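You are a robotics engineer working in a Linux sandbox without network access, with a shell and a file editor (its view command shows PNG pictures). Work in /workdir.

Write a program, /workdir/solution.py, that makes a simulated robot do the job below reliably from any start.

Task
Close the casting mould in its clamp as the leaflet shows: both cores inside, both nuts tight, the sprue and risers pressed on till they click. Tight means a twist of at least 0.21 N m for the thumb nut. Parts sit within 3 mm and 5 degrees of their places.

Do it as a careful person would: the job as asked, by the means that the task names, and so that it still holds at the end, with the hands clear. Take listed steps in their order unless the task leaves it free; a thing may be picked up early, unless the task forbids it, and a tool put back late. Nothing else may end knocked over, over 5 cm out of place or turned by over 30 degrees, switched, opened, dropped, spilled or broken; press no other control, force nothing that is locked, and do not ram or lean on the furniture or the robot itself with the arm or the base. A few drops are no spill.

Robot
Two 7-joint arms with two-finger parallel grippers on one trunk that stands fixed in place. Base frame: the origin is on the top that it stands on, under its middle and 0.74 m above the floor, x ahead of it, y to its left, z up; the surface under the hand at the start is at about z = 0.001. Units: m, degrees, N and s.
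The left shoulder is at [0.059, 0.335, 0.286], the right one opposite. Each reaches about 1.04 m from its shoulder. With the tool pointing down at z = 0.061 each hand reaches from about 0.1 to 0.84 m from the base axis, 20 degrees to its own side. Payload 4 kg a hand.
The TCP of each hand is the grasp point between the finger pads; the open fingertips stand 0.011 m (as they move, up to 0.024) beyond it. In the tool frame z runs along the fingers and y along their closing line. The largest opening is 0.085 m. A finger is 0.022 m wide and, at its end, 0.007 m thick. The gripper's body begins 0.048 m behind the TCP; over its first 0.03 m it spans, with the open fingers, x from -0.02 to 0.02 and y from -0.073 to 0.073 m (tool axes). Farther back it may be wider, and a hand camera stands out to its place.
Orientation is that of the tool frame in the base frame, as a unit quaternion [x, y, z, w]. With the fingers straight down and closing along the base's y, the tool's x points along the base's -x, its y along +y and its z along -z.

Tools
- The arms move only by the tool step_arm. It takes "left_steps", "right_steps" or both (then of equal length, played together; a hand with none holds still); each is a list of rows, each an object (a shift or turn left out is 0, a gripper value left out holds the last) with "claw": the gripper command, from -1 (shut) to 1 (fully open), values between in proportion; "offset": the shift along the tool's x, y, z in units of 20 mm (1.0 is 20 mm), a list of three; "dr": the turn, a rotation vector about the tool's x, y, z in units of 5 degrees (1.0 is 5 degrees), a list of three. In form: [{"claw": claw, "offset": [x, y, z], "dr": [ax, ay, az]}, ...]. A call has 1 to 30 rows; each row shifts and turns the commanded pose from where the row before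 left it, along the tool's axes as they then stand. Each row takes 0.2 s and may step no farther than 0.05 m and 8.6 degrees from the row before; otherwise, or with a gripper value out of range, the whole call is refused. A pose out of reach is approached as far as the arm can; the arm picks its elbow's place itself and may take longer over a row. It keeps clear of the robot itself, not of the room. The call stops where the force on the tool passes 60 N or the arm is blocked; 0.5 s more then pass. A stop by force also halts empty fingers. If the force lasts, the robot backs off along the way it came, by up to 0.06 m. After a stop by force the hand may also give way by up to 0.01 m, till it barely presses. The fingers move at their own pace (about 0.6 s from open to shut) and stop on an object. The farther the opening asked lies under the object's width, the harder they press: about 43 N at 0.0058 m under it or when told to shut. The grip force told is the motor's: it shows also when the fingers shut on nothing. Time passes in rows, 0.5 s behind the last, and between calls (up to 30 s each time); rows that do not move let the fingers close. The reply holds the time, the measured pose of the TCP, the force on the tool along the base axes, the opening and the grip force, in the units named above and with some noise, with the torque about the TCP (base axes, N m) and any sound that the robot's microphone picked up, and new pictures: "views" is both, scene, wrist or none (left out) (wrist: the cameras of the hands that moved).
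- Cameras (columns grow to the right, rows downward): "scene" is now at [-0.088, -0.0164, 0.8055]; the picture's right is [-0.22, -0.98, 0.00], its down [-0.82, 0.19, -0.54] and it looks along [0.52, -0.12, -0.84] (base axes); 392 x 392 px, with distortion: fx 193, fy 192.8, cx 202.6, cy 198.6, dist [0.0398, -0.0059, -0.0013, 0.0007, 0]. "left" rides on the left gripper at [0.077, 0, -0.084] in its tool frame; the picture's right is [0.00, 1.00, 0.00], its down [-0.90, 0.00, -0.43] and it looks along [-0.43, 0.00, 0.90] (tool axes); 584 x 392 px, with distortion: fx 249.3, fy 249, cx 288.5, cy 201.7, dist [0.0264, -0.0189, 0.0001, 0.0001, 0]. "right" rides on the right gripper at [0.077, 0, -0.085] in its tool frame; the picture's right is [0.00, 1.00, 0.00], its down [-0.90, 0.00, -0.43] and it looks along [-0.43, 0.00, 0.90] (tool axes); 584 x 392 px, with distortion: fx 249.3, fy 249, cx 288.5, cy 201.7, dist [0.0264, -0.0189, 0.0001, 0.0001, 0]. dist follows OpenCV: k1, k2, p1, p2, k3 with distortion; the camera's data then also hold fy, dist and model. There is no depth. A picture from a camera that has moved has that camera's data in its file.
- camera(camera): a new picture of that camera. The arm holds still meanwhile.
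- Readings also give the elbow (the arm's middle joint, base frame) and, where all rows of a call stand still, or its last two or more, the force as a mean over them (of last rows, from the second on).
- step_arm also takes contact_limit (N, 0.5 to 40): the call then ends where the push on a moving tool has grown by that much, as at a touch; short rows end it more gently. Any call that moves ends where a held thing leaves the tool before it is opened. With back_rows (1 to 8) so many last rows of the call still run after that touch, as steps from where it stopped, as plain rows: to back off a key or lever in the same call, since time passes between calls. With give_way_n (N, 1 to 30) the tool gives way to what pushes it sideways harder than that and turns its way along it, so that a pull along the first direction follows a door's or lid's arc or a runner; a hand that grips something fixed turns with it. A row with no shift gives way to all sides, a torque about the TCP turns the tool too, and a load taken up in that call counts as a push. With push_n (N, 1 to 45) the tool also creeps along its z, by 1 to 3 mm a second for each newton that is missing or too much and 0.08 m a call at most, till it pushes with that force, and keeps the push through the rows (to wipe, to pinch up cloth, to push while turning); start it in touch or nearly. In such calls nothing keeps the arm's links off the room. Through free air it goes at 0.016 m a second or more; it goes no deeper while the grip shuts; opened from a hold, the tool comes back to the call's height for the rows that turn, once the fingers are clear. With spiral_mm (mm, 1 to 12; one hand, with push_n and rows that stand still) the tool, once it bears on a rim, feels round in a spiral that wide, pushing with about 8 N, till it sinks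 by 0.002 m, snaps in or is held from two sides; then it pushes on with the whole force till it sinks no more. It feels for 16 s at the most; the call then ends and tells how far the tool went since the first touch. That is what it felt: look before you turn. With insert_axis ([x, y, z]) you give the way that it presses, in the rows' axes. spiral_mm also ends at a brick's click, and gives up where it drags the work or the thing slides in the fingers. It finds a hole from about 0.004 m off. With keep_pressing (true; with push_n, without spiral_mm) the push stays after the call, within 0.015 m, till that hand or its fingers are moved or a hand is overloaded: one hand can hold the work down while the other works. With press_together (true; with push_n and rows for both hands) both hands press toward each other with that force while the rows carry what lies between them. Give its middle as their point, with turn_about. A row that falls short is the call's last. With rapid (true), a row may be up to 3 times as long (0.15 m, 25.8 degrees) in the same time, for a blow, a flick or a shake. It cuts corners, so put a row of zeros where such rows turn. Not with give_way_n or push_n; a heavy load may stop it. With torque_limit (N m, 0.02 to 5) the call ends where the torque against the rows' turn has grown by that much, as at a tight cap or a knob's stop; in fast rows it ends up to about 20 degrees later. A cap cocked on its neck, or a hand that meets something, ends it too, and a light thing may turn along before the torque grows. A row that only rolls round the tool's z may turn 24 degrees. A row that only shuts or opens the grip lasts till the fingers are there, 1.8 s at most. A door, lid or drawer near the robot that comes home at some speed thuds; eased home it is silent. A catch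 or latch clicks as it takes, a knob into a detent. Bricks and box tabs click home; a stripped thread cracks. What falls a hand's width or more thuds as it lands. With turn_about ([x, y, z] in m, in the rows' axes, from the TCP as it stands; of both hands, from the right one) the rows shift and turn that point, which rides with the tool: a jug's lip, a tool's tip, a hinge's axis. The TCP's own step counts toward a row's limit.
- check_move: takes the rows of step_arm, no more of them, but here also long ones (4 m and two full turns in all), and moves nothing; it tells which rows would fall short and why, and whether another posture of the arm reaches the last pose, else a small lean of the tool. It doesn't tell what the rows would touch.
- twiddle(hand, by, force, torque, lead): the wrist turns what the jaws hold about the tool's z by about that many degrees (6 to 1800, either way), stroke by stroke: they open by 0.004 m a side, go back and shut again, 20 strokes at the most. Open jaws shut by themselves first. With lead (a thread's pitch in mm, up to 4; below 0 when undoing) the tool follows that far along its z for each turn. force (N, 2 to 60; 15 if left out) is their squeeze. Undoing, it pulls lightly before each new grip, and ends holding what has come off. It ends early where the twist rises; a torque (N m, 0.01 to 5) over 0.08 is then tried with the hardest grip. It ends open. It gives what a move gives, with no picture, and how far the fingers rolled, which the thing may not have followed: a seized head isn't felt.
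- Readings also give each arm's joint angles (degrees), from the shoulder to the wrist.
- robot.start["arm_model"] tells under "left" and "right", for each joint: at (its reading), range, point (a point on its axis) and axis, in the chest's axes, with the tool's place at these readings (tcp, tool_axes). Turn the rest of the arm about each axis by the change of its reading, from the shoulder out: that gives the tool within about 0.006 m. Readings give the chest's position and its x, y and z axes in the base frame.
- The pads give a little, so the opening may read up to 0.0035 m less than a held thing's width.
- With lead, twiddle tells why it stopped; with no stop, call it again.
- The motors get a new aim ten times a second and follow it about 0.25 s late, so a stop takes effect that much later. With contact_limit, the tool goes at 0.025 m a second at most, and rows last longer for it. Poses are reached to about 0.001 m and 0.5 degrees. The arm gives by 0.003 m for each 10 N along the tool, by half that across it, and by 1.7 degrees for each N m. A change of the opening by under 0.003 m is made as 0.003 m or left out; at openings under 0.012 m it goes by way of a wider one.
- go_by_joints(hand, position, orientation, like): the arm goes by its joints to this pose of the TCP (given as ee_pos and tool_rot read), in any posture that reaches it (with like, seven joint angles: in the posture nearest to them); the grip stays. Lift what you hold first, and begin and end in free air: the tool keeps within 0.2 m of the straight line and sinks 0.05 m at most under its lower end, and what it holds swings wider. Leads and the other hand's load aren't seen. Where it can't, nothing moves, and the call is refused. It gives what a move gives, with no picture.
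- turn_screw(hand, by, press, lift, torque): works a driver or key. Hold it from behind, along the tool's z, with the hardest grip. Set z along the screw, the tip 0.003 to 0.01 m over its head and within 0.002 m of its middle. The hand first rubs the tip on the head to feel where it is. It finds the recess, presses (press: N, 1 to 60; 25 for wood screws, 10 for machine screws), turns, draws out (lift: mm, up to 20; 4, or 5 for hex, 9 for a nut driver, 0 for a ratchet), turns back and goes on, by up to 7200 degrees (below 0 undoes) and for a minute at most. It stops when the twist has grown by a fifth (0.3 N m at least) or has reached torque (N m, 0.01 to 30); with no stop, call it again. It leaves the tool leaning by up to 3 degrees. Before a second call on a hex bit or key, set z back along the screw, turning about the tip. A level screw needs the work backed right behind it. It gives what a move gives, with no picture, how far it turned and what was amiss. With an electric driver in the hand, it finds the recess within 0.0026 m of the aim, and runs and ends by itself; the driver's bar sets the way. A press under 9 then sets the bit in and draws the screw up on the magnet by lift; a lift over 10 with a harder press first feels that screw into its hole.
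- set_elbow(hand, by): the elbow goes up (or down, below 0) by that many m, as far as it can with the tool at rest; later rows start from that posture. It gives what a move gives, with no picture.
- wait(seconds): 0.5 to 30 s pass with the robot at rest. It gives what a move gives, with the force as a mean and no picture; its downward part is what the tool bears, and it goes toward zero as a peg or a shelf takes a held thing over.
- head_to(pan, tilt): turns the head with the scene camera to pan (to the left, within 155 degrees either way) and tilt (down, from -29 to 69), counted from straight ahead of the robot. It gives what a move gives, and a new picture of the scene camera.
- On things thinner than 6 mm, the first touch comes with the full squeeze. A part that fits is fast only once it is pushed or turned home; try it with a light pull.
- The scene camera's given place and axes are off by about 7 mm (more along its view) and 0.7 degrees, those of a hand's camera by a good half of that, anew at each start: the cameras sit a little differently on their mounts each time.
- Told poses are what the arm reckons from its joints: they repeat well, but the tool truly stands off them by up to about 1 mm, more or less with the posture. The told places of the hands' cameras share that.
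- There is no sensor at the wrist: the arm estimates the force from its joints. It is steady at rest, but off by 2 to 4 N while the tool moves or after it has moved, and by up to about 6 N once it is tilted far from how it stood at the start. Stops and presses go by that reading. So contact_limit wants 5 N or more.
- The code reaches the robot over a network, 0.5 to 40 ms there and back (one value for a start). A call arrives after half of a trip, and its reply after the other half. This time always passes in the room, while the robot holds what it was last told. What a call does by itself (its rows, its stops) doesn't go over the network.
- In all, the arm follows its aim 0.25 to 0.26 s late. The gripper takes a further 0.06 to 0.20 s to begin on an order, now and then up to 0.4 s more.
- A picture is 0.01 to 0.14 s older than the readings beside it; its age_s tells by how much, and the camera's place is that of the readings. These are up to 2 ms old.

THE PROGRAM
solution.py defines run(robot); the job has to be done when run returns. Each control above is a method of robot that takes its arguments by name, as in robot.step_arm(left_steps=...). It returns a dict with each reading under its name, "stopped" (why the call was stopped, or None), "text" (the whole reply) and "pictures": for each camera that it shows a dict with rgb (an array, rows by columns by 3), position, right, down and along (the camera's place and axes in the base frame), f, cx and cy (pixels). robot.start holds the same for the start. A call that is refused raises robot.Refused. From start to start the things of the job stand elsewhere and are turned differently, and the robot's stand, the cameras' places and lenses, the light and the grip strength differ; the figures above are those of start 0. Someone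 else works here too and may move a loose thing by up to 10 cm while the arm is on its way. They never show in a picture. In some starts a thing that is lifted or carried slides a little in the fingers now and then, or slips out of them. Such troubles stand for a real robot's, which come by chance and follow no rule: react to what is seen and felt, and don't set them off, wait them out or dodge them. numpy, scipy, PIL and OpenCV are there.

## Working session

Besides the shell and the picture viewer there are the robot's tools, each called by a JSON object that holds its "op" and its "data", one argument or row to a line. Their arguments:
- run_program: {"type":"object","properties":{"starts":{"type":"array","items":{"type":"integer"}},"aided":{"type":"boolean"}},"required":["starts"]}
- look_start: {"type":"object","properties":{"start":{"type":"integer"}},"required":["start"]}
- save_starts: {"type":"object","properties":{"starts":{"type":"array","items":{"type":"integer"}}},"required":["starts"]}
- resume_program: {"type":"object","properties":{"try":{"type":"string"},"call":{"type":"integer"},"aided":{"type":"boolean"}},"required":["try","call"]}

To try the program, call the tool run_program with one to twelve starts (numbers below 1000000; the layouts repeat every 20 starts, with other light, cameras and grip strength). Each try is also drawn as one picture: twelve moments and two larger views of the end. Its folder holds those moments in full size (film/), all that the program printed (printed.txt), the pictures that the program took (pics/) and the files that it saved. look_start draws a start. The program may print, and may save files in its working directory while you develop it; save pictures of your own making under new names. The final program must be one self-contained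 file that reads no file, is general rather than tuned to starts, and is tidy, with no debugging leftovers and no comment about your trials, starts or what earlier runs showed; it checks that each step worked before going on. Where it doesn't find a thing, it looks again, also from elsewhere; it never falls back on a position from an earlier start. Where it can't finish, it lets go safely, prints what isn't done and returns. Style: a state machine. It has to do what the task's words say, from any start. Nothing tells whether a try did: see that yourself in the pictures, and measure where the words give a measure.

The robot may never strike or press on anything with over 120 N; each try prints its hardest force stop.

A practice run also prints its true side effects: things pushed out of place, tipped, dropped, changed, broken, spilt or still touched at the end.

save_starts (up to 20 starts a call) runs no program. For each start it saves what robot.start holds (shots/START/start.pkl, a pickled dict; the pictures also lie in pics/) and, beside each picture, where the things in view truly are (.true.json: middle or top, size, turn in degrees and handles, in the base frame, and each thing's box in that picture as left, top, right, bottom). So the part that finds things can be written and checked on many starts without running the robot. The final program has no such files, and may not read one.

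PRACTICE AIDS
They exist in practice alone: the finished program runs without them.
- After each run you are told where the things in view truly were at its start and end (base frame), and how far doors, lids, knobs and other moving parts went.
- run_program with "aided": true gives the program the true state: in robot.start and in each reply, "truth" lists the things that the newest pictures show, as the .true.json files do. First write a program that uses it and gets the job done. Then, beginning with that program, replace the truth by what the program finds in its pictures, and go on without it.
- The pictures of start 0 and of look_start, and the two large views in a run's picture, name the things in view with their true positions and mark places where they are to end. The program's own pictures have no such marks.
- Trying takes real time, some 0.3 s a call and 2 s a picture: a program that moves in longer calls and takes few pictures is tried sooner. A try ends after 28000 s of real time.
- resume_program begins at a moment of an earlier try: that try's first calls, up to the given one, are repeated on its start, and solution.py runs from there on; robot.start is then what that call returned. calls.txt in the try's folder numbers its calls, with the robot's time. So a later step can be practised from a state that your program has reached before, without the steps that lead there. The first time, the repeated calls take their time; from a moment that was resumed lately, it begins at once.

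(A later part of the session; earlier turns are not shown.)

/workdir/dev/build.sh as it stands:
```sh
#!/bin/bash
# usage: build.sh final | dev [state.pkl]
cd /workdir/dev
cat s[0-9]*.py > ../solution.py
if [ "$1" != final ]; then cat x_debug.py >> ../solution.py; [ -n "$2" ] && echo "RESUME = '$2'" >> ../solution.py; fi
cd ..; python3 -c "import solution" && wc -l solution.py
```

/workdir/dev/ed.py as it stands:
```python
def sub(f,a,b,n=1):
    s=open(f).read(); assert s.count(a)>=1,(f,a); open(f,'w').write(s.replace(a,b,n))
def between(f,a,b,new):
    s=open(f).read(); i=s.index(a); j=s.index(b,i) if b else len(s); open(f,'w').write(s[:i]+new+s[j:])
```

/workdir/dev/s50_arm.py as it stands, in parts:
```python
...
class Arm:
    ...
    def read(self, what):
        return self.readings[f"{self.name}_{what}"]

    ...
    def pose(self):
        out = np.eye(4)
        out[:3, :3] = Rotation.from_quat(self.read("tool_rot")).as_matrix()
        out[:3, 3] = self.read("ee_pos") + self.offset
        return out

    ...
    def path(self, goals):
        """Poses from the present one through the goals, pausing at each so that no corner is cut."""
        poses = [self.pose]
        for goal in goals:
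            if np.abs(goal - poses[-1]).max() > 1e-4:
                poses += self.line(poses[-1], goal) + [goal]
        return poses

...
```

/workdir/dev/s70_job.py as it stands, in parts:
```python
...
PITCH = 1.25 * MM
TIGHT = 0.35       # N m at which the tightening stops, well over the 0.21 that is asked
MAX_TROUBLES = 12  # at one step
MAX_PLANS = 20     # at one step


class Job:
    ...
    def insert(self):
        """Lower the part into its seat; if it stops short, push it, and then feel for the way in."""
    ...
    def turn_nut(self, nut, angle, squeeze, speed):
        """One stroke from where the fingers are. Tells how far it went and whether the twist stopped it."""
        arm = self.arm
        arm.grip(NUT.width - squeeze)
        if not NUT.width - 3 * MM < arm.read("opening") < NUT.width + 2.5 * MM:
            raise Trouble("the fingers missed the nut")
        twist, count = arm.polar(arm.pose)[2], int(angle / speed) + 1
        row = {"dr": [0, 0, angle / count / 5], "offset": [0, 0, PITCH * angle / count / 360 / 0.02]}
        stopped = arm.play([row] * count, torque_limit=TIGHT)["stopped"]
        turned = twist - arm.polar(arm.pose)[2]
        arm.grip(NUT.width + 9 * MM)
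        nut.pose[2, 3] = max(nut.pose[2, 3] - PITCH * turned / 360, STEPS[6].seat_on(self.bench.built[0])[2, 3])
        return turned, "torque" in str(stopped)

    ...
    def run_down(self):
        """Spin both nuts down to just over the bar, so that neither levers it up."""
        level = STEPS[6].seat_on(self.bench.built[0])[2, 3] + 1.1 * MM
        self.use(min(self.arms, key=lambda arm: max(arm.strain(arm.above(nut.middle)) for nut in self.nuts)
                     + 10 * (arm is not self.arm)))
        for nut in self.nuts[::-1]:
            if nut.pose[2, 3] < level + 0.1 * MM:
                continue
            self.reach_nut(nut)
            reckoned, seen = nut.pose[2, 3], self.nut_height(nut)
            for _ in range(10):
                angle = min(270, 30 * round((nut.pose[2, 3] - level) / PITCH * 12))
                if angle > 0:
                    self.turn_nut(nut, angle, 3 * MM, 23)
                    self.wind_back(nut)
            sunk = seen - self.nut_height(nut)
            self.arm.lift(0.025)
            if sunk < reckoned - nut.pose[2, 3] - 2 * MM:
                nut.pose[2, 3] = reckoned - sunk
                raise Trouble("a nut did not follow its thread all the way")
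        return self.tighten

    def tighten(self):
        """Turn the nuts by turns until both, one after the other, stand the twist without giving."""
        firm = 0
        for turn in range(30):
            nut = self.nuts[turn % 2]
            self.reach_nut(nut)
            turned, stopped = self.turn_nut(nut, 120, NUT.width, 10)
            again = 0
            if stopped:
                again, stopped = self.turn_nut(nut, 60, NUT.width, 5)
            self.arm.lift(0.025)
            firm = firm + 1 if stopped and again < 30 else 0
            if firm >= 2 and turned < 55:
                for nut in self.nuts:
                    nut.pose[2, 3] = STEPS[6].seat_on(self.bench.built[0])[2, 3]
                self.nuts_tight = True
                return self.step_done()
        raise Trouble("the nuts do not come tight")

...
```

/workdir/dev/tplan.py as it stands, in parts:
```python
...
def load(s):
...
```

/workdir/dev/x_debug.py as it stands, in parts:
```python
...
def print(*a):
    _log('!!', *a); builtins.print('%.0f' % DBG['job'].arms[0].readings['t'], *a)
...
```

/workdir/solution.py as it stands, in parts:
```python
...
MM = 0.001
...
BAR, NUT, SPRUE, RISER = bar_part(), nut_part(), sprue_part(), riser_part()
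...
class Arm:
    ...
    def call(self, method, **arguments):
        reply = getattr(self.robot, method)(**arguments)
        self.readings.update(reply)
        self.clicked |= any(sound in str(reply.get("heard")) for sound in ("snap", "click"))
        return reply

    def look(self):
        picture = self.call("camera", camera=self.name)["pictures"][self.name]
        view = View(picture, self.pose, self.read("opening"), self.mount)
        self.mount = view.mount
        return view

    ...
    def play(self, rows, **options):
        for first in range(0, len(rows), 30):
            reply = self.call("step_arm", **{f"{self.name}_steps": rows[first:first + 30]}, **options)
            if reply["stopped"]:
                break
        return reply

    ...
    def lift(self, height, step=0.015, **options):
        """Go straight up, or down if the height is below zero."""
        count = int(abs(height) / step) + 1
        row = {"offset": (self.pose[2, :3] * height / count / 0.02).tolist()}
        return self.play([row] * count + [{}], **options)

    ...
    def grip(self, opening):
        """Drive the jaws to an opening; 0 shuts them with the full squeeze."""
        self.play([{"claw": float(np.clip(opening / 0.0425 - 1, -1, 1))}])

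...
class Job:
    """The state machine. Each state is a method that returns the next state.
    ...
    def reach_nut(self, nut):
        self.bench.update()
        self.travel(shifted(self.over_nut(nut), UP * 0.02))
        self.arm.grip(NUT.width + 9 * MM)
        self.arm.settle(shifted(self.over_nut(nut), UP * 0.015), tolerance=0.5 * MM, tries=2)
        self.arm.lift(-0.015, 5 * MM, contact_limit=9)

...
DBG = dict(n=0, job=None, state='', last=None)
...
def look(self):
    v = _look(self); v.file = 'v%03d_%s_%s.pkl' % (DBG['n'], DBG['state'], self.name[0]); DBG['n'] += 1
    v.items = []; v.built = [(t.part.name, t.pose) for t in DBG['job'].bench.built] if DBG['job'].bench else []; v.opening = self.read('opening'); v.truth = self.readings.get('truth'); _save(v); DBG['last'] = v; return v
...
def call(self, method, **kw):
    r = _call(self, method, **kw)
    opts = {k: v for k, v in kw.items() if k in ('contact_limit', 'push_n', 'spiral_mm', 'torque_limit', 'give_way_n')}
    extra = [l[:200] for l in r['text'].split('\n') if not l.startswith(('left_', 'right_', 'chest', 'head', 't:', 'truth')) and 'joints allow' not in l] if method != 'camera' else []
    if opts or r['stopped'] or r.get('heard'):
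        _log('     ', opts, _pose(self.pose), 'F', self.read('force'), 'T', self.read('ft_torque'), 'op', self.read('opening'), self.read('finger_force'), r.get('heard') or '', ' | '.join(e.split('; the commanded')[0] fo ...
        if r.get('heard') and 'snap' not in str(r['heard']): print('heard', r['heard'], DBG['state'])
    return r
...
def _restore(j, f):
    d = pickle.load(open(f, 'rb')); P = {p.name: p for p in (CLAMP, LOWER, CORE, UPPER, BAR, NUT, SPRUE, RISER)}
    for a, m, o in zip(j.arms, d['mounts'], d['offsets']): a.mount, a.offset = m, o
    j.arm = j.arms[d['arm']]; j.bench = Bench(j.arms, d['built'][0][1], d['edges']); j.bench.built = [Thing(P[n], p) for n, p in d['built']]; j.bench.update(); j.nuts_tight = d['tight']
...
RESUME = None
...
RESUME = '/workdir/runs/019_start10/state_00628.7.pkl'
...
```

View /workdir/a.png

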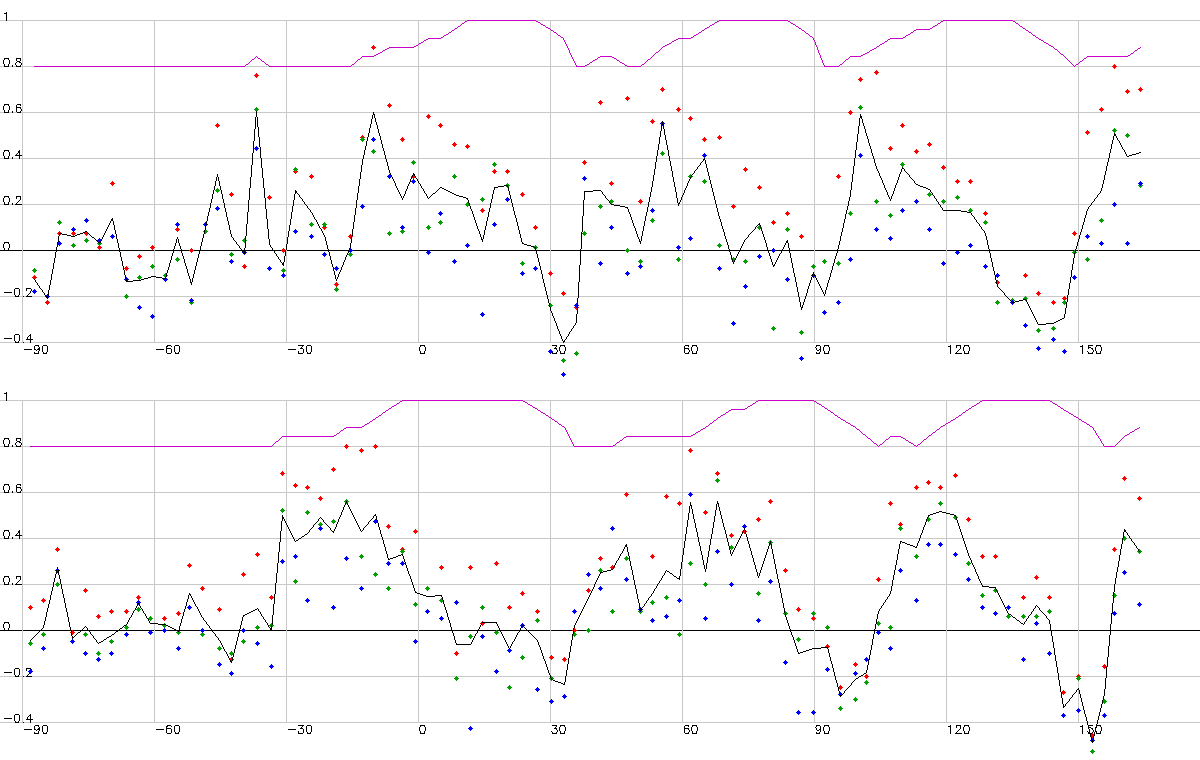

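```bash
cd /workdir; python3 - <<'EOF'
import pickle,glob,re
for s in (10,5,8,2,18,7):
    out=[]
    for f in sorted(glob.glob(f'runs/019_start{s}/v*.pkl')):
        d=pickle.load(open(f,'rb'))
        n=sorted([(t['centre'][1],t['yaw'],t['centre'][2]) for t in d['truth'] or [] if 'nut' in t['name'] and t['centre'][2]>.07])
        if len(n)==2: out.append('%s:%d/%d'%(f.split('/')[-1][1:8],n[0][1],n[1][1]))
    print(s,' '.join(out[::2]))
EOF
```

```text
10 056_ali:-74/84 058_run:-75/84 060_run:107/84 062_sur:-115/26 064_app:-115/26 066_set:-115/26 071_exa:-115/26 074_ali:-115/26 076_exa:-115/26 087_ali:-115/26 097_exa:-115/26
5 052_ali:-16/-168 054_run:-15/-168 056_run:156/-168 058_sur:-77/113 060_app:-77/113 062_set:-77/113 064_app:-77/113 066_ali:-77/113 068_exa:-76/113 070_gra:-76/113 072_exa:-76/113 074_gra:-76/113 076_exa:-76/113 078_gra:-76/113 080_sur:-76/113 082_sur:-76/113 084_app:-76/113 086_set:-76/113 088_app:-76/113 090_set:-76/113 092_app:-76/113 094_ali:-76/113
8 067_ali:174/-159 069_run:173/-159 071_run:14/-159 073_sur:149/116 075_app:149/116 077_set:149/116 079_app:149/116 081_exa:149/116 083_gra:149/116 085_exa:149/116 087_gra:149/116 089_exa:149/116 091_gra:149/116 093_sur:149/116 095_app:149/116 097_set:149/116 099_app:149/116 101_ali:149/116 103_exa:149/116 105_gra:149/116 107_exa:149/116 109_gra:149/116 111_exa:149/116 113_gra:149/116
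2 054_ali:-128/-174 056_run:-128/-174 058_run:58/-174 060_sur:152/69 062_app:152/69 064_set:152/69 066_app:152/69 068_set:152/69 070_app:152/69 072_ali:152/69 074_exa:152/69 076_gra:152/69 078_exa:152/69 080_gra:152/69 082_exa:152/69 084_gra:152/69 086_sur:152/69 088_app:152/69 090_set:152/69 092_app:152/69 094_set:152/69 096_app:152/69 098_ali:152/69
18 051_ali:-144/46 053_run:-143/46 055_run:22/46 057_sur:157/-32 059_app:157/-32 061_set:157/-32 063_app:157/-32 065_set:157/-32 067_app:157/-32 069_ali:157/-32 071_exa:157/-32 073_gra:157/-32 075_exa:157/-32 077_gra:157/-32 079_sur:157/-32 081_app:157/-32 083_set:157/-32 085_app:157/-32 087_set:157/-32 089_app:157/-32 091_ali:157/-32
7 052_ali:166/85 054_run:166/85 056_run:9/85 058_sur:97/14 060_app:97/14 062_set:97/14 064_app:97/14 066_ali:97/14 068_exa:97/14 070_gra:97/14 072_exa:97/14 074_gra:97/14 076_exa:97/14 078_gra:97/14 080_sur:97/14 082_app:97/14 084_set:97/14 086_app:97/14 088_set:97/14 090_app:97/14 092_ali:97/14
```

```bash
cd /workdir; cat > dev/x_torque.py <<'EOF'

def run(robot):
    j = DBG['job'] = Job(robot); _restore(j, RESUME); a = j.arm; data = []
    def yaws():
        a.look(); return [t['yaw'] for t in a.readings['truth'] if 'nut' in t['name']]
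    for tq in (0.21, 0.3, 0.45, 0.7):
      for k, nut in enumerate(j.nuts):
        j.reach_nut(nut); a.play([{'dr': [0, 0, 3]}] * 6); y = yaws()
        r = a.call('twiddle', hand=a.name, by=90, torque=tq, lead=1.25)
        print(tq, k, y, yaws(), [l[:300] for l in r['text'].split('\n') if not l.startswith(('left_', 'right_', 'chest', 'head', 't:', 'truth')) and 'joints allow' not in l])
        a.grip(NUT.width + 9 * MM); a.lift(0.025)
EOF
dev/build.sh dev /workdir/runs/019_start10/state_00628.7.pkl; cat dev/x_torque.py >> solution.py
```

```text
1771 solution.py
```

{"op": "resume_program", "data": {
  "try": "019_start10",
  "call": 377,
  "aided": true
}}

```text
start 10: the program ran to its end; ended at 809 s after 83 calls; force stops 0; side effects: none; picture: runs/022_start10/film.png
truly, at the start (base frame, m): lower mould half middle [0.216, 0.171, 0.014], turned -7.0 degrees; window core middle [0.471, -0.129, 0.014], turned 42.0 degrees; window core middle [0.469, -0.092, 0.014], turned -15.0 degrees; upper mould half middle [0.449, 0.202, 0.016], turned 47.0 degrees; clamp bar middle [0.228, -0.209, 0.011], turned 166.0 degrees; thumb nut middle [0.501, 0.013, 0.01], turned 86.0 degrees; vent riser middle [0.224, -0.047, 0.009], turned 51.0 degrees; thumb nut middle [0.229, 0.1, 0.01], turned -76.0 degrees; vent riser middle [0.239, 0.037, 0.009], turned -46.0 degrees; pouring sprue middle [0.4, 0.098, 0.017], turned 163.0 degrees; sluice gate middle [0.348, -0.326, 0.022], turned -94.0 degrees; short stone wall middle [0.278, -0.301, 0.026], turned 0.0 degrees; short stone wall middle [0.278, -0.351, 0.026], turned 0.0 degrees; loft floor middle [0.443, -0.346, 0.019], turned -87.0 degrees; model coal wagon middle [0.418, 0.325, 0.016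], turned -94.0 degrees; model poplar tree middle [0.383, -0.461, 0.039], turned -85.0 degrees
truly, at the end (base frame, m): lower mould half middle [0.388, -0.005, 0.024], turned 90.0 degrees; upper mould half middle [0.388, -0.004, 0.046], turned 90.0 degrees; clamp bar middle [0.388, -0.006, 0.069], turned 90.0 degrees; thumb nut middle [0.388, 0.053, 0.078], turned 25.0 degrees; vent riser middle [0.224, -0.047, 0.009], turned 51.0 degrees; thumb nut middle [0.388, -0.063, 0.078], turned -122.0 degrees; vent riser middle [0.239, 0.037, 0.009], turned -46.0 degrees; pouring sprue middle [0.4, 0.098, 0.017], turned 163.0 degrees; mould leaflet middle [0.647, -0.005, 0.133], turned -91.0 degrees; short stone wall middle [0.278, -0.301, 0.026], turned 0.0 degrees; sluice gate middle [0.348, -0.326, 0.022], turned -94.0 degrees; loft floor middle [0.443, -0.346, 0.019], turned -87.0 degrees; short stone wall middle [0.278, -0.351, 0.026], turned 0.0 degrees; model poplar tree middle [0.383, -0.461, 0.039], turned -85.0 degrees; stone window wall middle [0.298, -0.441, 0.026], turned -92.0 degrees; stone door wall middle [0.248, -0.441, 0.026], turned -88.0 degrees
646 0.21 0 [26.0, -115.0] [25.0, -115.0] ['fingers rolled: 2.0', 'strokes: 2', 'stopped: the twist at the wrist rose to the torque asked for']
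670 0.21 1 [25.0, -115.0] [25.0, -118.0] ['fingers rolled: 1.0', 'strokes: 2', 'stopped: the twist at the wrist rose to the torque asked for']
692 0.3 0 [25.0, -118.0] [26.0, -118.0] ['fingers rolled: 2.0', 'strokes: 2', 'stopped: the twist at the wrist rose to the torque asked for']
715 0.3 1 [26.0, -118.0] [27.0, -120.0] ['fingers rolled: 2.0', 'strokes: 2', 'stopped: the twist at the wrist rose to the torque asked for']
738 0.45 0 [27.0, -120.0] [26.0, -120.0] ['fingers rolled: 1.0', 'strokes: 2', 'stopped: the twist at the wrist rose to the torque asked for']
762 0.45 1 [26.0, -120.0] [27.0, -120.0] ['fingers rolled: 2.0', 'strokes: 2', 'stopped: the twist at the wrist rose to the torque asked for']
784 0.7 0 [27.0, -120.0] [25.0, -120.0] ['fingers rolled: 1.0', 'strokes: 2', 'stopped: the twist at the wrist rose to the torque asked for']
807 0.7 1 [25.0, -120.0] [25.0, -122.0] ['fingers rolled: 1.0', 'strokes: 2', 'stopped: the twist at the wrist rose to the torque asked for']
```

```bash
cd /workdir; cat > dev/x_torque.py <<'EOF'

def run(robot):
    j = DBG['job'] = Job(robot); _restore(j, RESUME); a = j.arm; data = []
    def yaws():
        a.look(); return [t['yaw'] for t in a.readings['truth'] if 'nut' in t['name']]
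    for k, nut in enumerate(j.nuts):
        j.reach_nut(nut); a.play([{'dr': [0, 0, 3]}] * 9); y = yaws()
        a.grip(0); a.play([{'dr': [0, 0, -3]}] * 9); a.grip(NUT.width + 9 * MM); print('undone', y, yaws()); a.play([{'dr': [0, 0, 3]}] * 6)
        for tq in (0.1, 0.21, 0.21, 0.3, 0.45, 0.7):
            r = a.call('twiddle', hand=a.name, by=360, torque=tq, lead=1.25)
            print(tq, k, yaws(), [l[:300] for l in r['text'].split('\n') if not l.startswith(('left_', 'right_', 'chest', 'head', 't:', 'truth')) and 'joints allow' not in l])
        a.grip(NUT.width + 9 * MM); a.lift(0.025)
EOF
dev/build.sh dev /workdir/runs/019_start10/state_00628.7.pkl; cat dev/x_torque.py >> solution.py
```

```text
1771 solution.py
```

{"op": "resume_program", "data": {
  "try": "019_start10",
  "call": 377,
  "aided": true
}}

```text
start 10: the program ran to its end; ended at 816 s after 51 calls; force stops 0; side effects: none; picture: runs/023_start10/film.png
truly, at the start (base frame, m): lower mould half middle [0.216, 0.171, 0.014], turned -7.0 degrees; window core middle [0.471, -0.129, 0.014], turned 42.0 degrees; window core middle [0.469, -0.092, 0.014], turned -15.0 degrees; upper mould half middle [0.449, 0.202, 0.016], turned 47.0 degrees; clamp bar middle [0.228, -0.209, 0.011], turned 166.0 degrees; thumb nut middle [0.501, 0.013, 0.01], turned 86.0 degrees; vent riser middle [0.224, -0.047, 0.009], turned 51.0 degrees; thumb nut middle [0.229, 0.1, 0.01], turned -76.0 degrees; vent riser middle [0.239, 0.037, 0.009], turned -46.0 degrees; pouring sprue middle [0.4, 0.098, 0.017], turned 163.0 degrees; sluice gate middle [0.348, -0.326, 0.022], turned -94.0 degrees; short stone wall middle [0.278, -0.301, 0.026], turned 0.0 degrees; short stone wall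 middle [0.278, -0.351, 0.026], turned 0.0 degrees; loft floor middle [0.443, -0.346, 0.019], turned -87.0 degrees; model coal wagon middle [0.418, 0.325, 0.016], turned -94.0 degrees; model poplar tree middle [0.383, -0.461, 0.039], turned -85.0 degrees
truly, at the end (base frame, m): lower mould half middle [0.388, -0.005, 0.024], turned 90.0 degrees; upper mould half middle [0.388, -0.004, 0.046], turned 90.0 degrees; clamp bar middle [0.387, -0.006, 0.069], turned 90.0 degrees; thumb nut middle [0.388, 0.053, 0.078], turned 61.0 degrees; vent riser middle [0.224, -0.047, 0.009], turned 51.0 degrees; thumb nut middle [0.388, -0.063, 0.078], turned -104.0 degrees; vent riser middle [0.239, 0.037, 0.009], turned -46.0 degrees; pouring sprue middle [0.4, 0.098, 0.017], turned 163.0 degrees; mould leaflet middle [0.647, -0.005, 0.133], turned -91.0 degrees; short stone wall middle [0.278, -0.301, 0.026], turned 0.0 degrees; sluice gate middle [0.348, -0.326, 0.022], turned -94.0 degrees; loft floor middle [0.443, -0.346, 0.019], turned -87.0 degrees; short stone wall middle [0.278, -0.351, 0.026], turned 0.0 degrees; model poplar tree middle [0.383, -0.461, 0.039], turned -85.0 degrees; stone window wall middle [0.298, -0.441, 0.026], turned -92.0 degrees; stone door wall middle [0.248, -0.441, 0.026], turned -88.0 degrees
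641 undone [26.0, -115.0] [160.0, -115.0]
655 0.1 0 [152.0, -115.0] ['fingers rolled: 2.0', 'strokes: 2', 'stopped: the twist at the wrist rose to the torque asked for']
670 0.21 0 [110.0, -114.0] ['fingers rolled: 51.0', 'strokes: 2', 'stopped: the twist at the wrist rose to the torque asked for']
683 0.21 0 [91.0, -114.0] ['fingers rolled: 12.0', 'strokes: 2', 'stopped: the twist at the wrist rose to the torque asked for']
695 0.3 0 [83.0, -113.0] ['fingers rolled: 2.0', 'strokes: 2', 'stopped: the twist at the wrist rose to the torque asked for']
707 0.45 0 [64.0, -113.0] ['fingers rolled: 11.0', 'strokes: 2', 'stopped: the twist at the wrist rose to the torque asked for']
718 0.7 0 [58.0, -112.0] ['fingers rolled: 1.0', 'strokes: 2', 'stopped: the twist at the wrist rose to the torque asked for']
736 undone [58.0, -112.0] [58.0, 18.0]
752 0.1 1 [58.0, -22.0] ['fingers rolled: 27.0', 'strokes: 2', 'stopped: the twist at the wrist rose to the torque asked for']
768 0.21 1 [59.0, -81.0] ['fingers rolled: 71.0', 'strokes: 3', 'stopped: the twist at the wrist rose to the torque asked for']
779 0.21 1 [59.0, -85.0] ['fingers rolled: 0.0', 'strokes: 2', 'stopped: the twist at the wrist rose to the torque asked for']
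790 0.3 1 [60.0, -86.0] ['fingers rolled: 2.0', 'strokes: 2', 'stopped: the twist at the wrist rose to the torque asked for']
802 0.45 1 [60.0, -91.0] ['fingers rolled: 1.0', 'strokes: 2', 'stopped: the twist at the wrist rose to the torque asked for']
814 0.7 1 [61.0, -104.0] ['fingers rolled: 1.0', 'strokes: 2', 'stopped: the twist at the wrist rose to the torque asked for']
```

```bash
cd /workdir/dev; cat > /tmp/e3.py <<'EOF'
import sys; sys.path.insert(0,'/workdir/dev')
from ed import *
J='/workdir/dev/s70_job.py'
sub(J,'''TIGHT = 0.35       # N m at which the tightening stops, well over the 0.21 that is asked
MAX_TROUBLES = 12  # at one step
MAX_PLANS = 20     # at one step
''','''TIGHT = (0.35, 0.5)  # N m at which a stroke stops, the more the firmer the grip; 0.21 is asked
MAX_TROUBLES = 12    # at one step
MAX_PLANS = 20       # at one step
''')
sub(J,'''        stopped = arm.play([row] * count, torque_limit=TIGHT)["stopped"]
''','''        limit = float(np.clip(0.0105 * arm.read("finger_force"), *TIGHT))
        stopped = arm.play([row] * count, torque_limit=limit)["stopped"]
''')
sub(J,'self.turn_nut(nut, 120, NUT.width, 10)','self.turn_nut(nut, 135, NUT.width, 10)')
sub(J,'angle = min(270, 30 * round((nut.pose[2, 3] - level) / PITCH * 12))','angle = min(270, 45 * round((nut.pose[2, 3] - level) / PITCH * 8))')
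sub(J,'if firm >= 2 and turned < 55:','if firm >= 3 and turned < 55:')
sub(J,'''"""Turn the nuts by turns until both, one after the other, stand the twist without giving."""''','''"""Turn the nuts by turns until each stands the twist again and again without giving."""''')
EOF
python3 /tmp/e3.py; ./build.sh dev
```

```text
1771 solution.py
```

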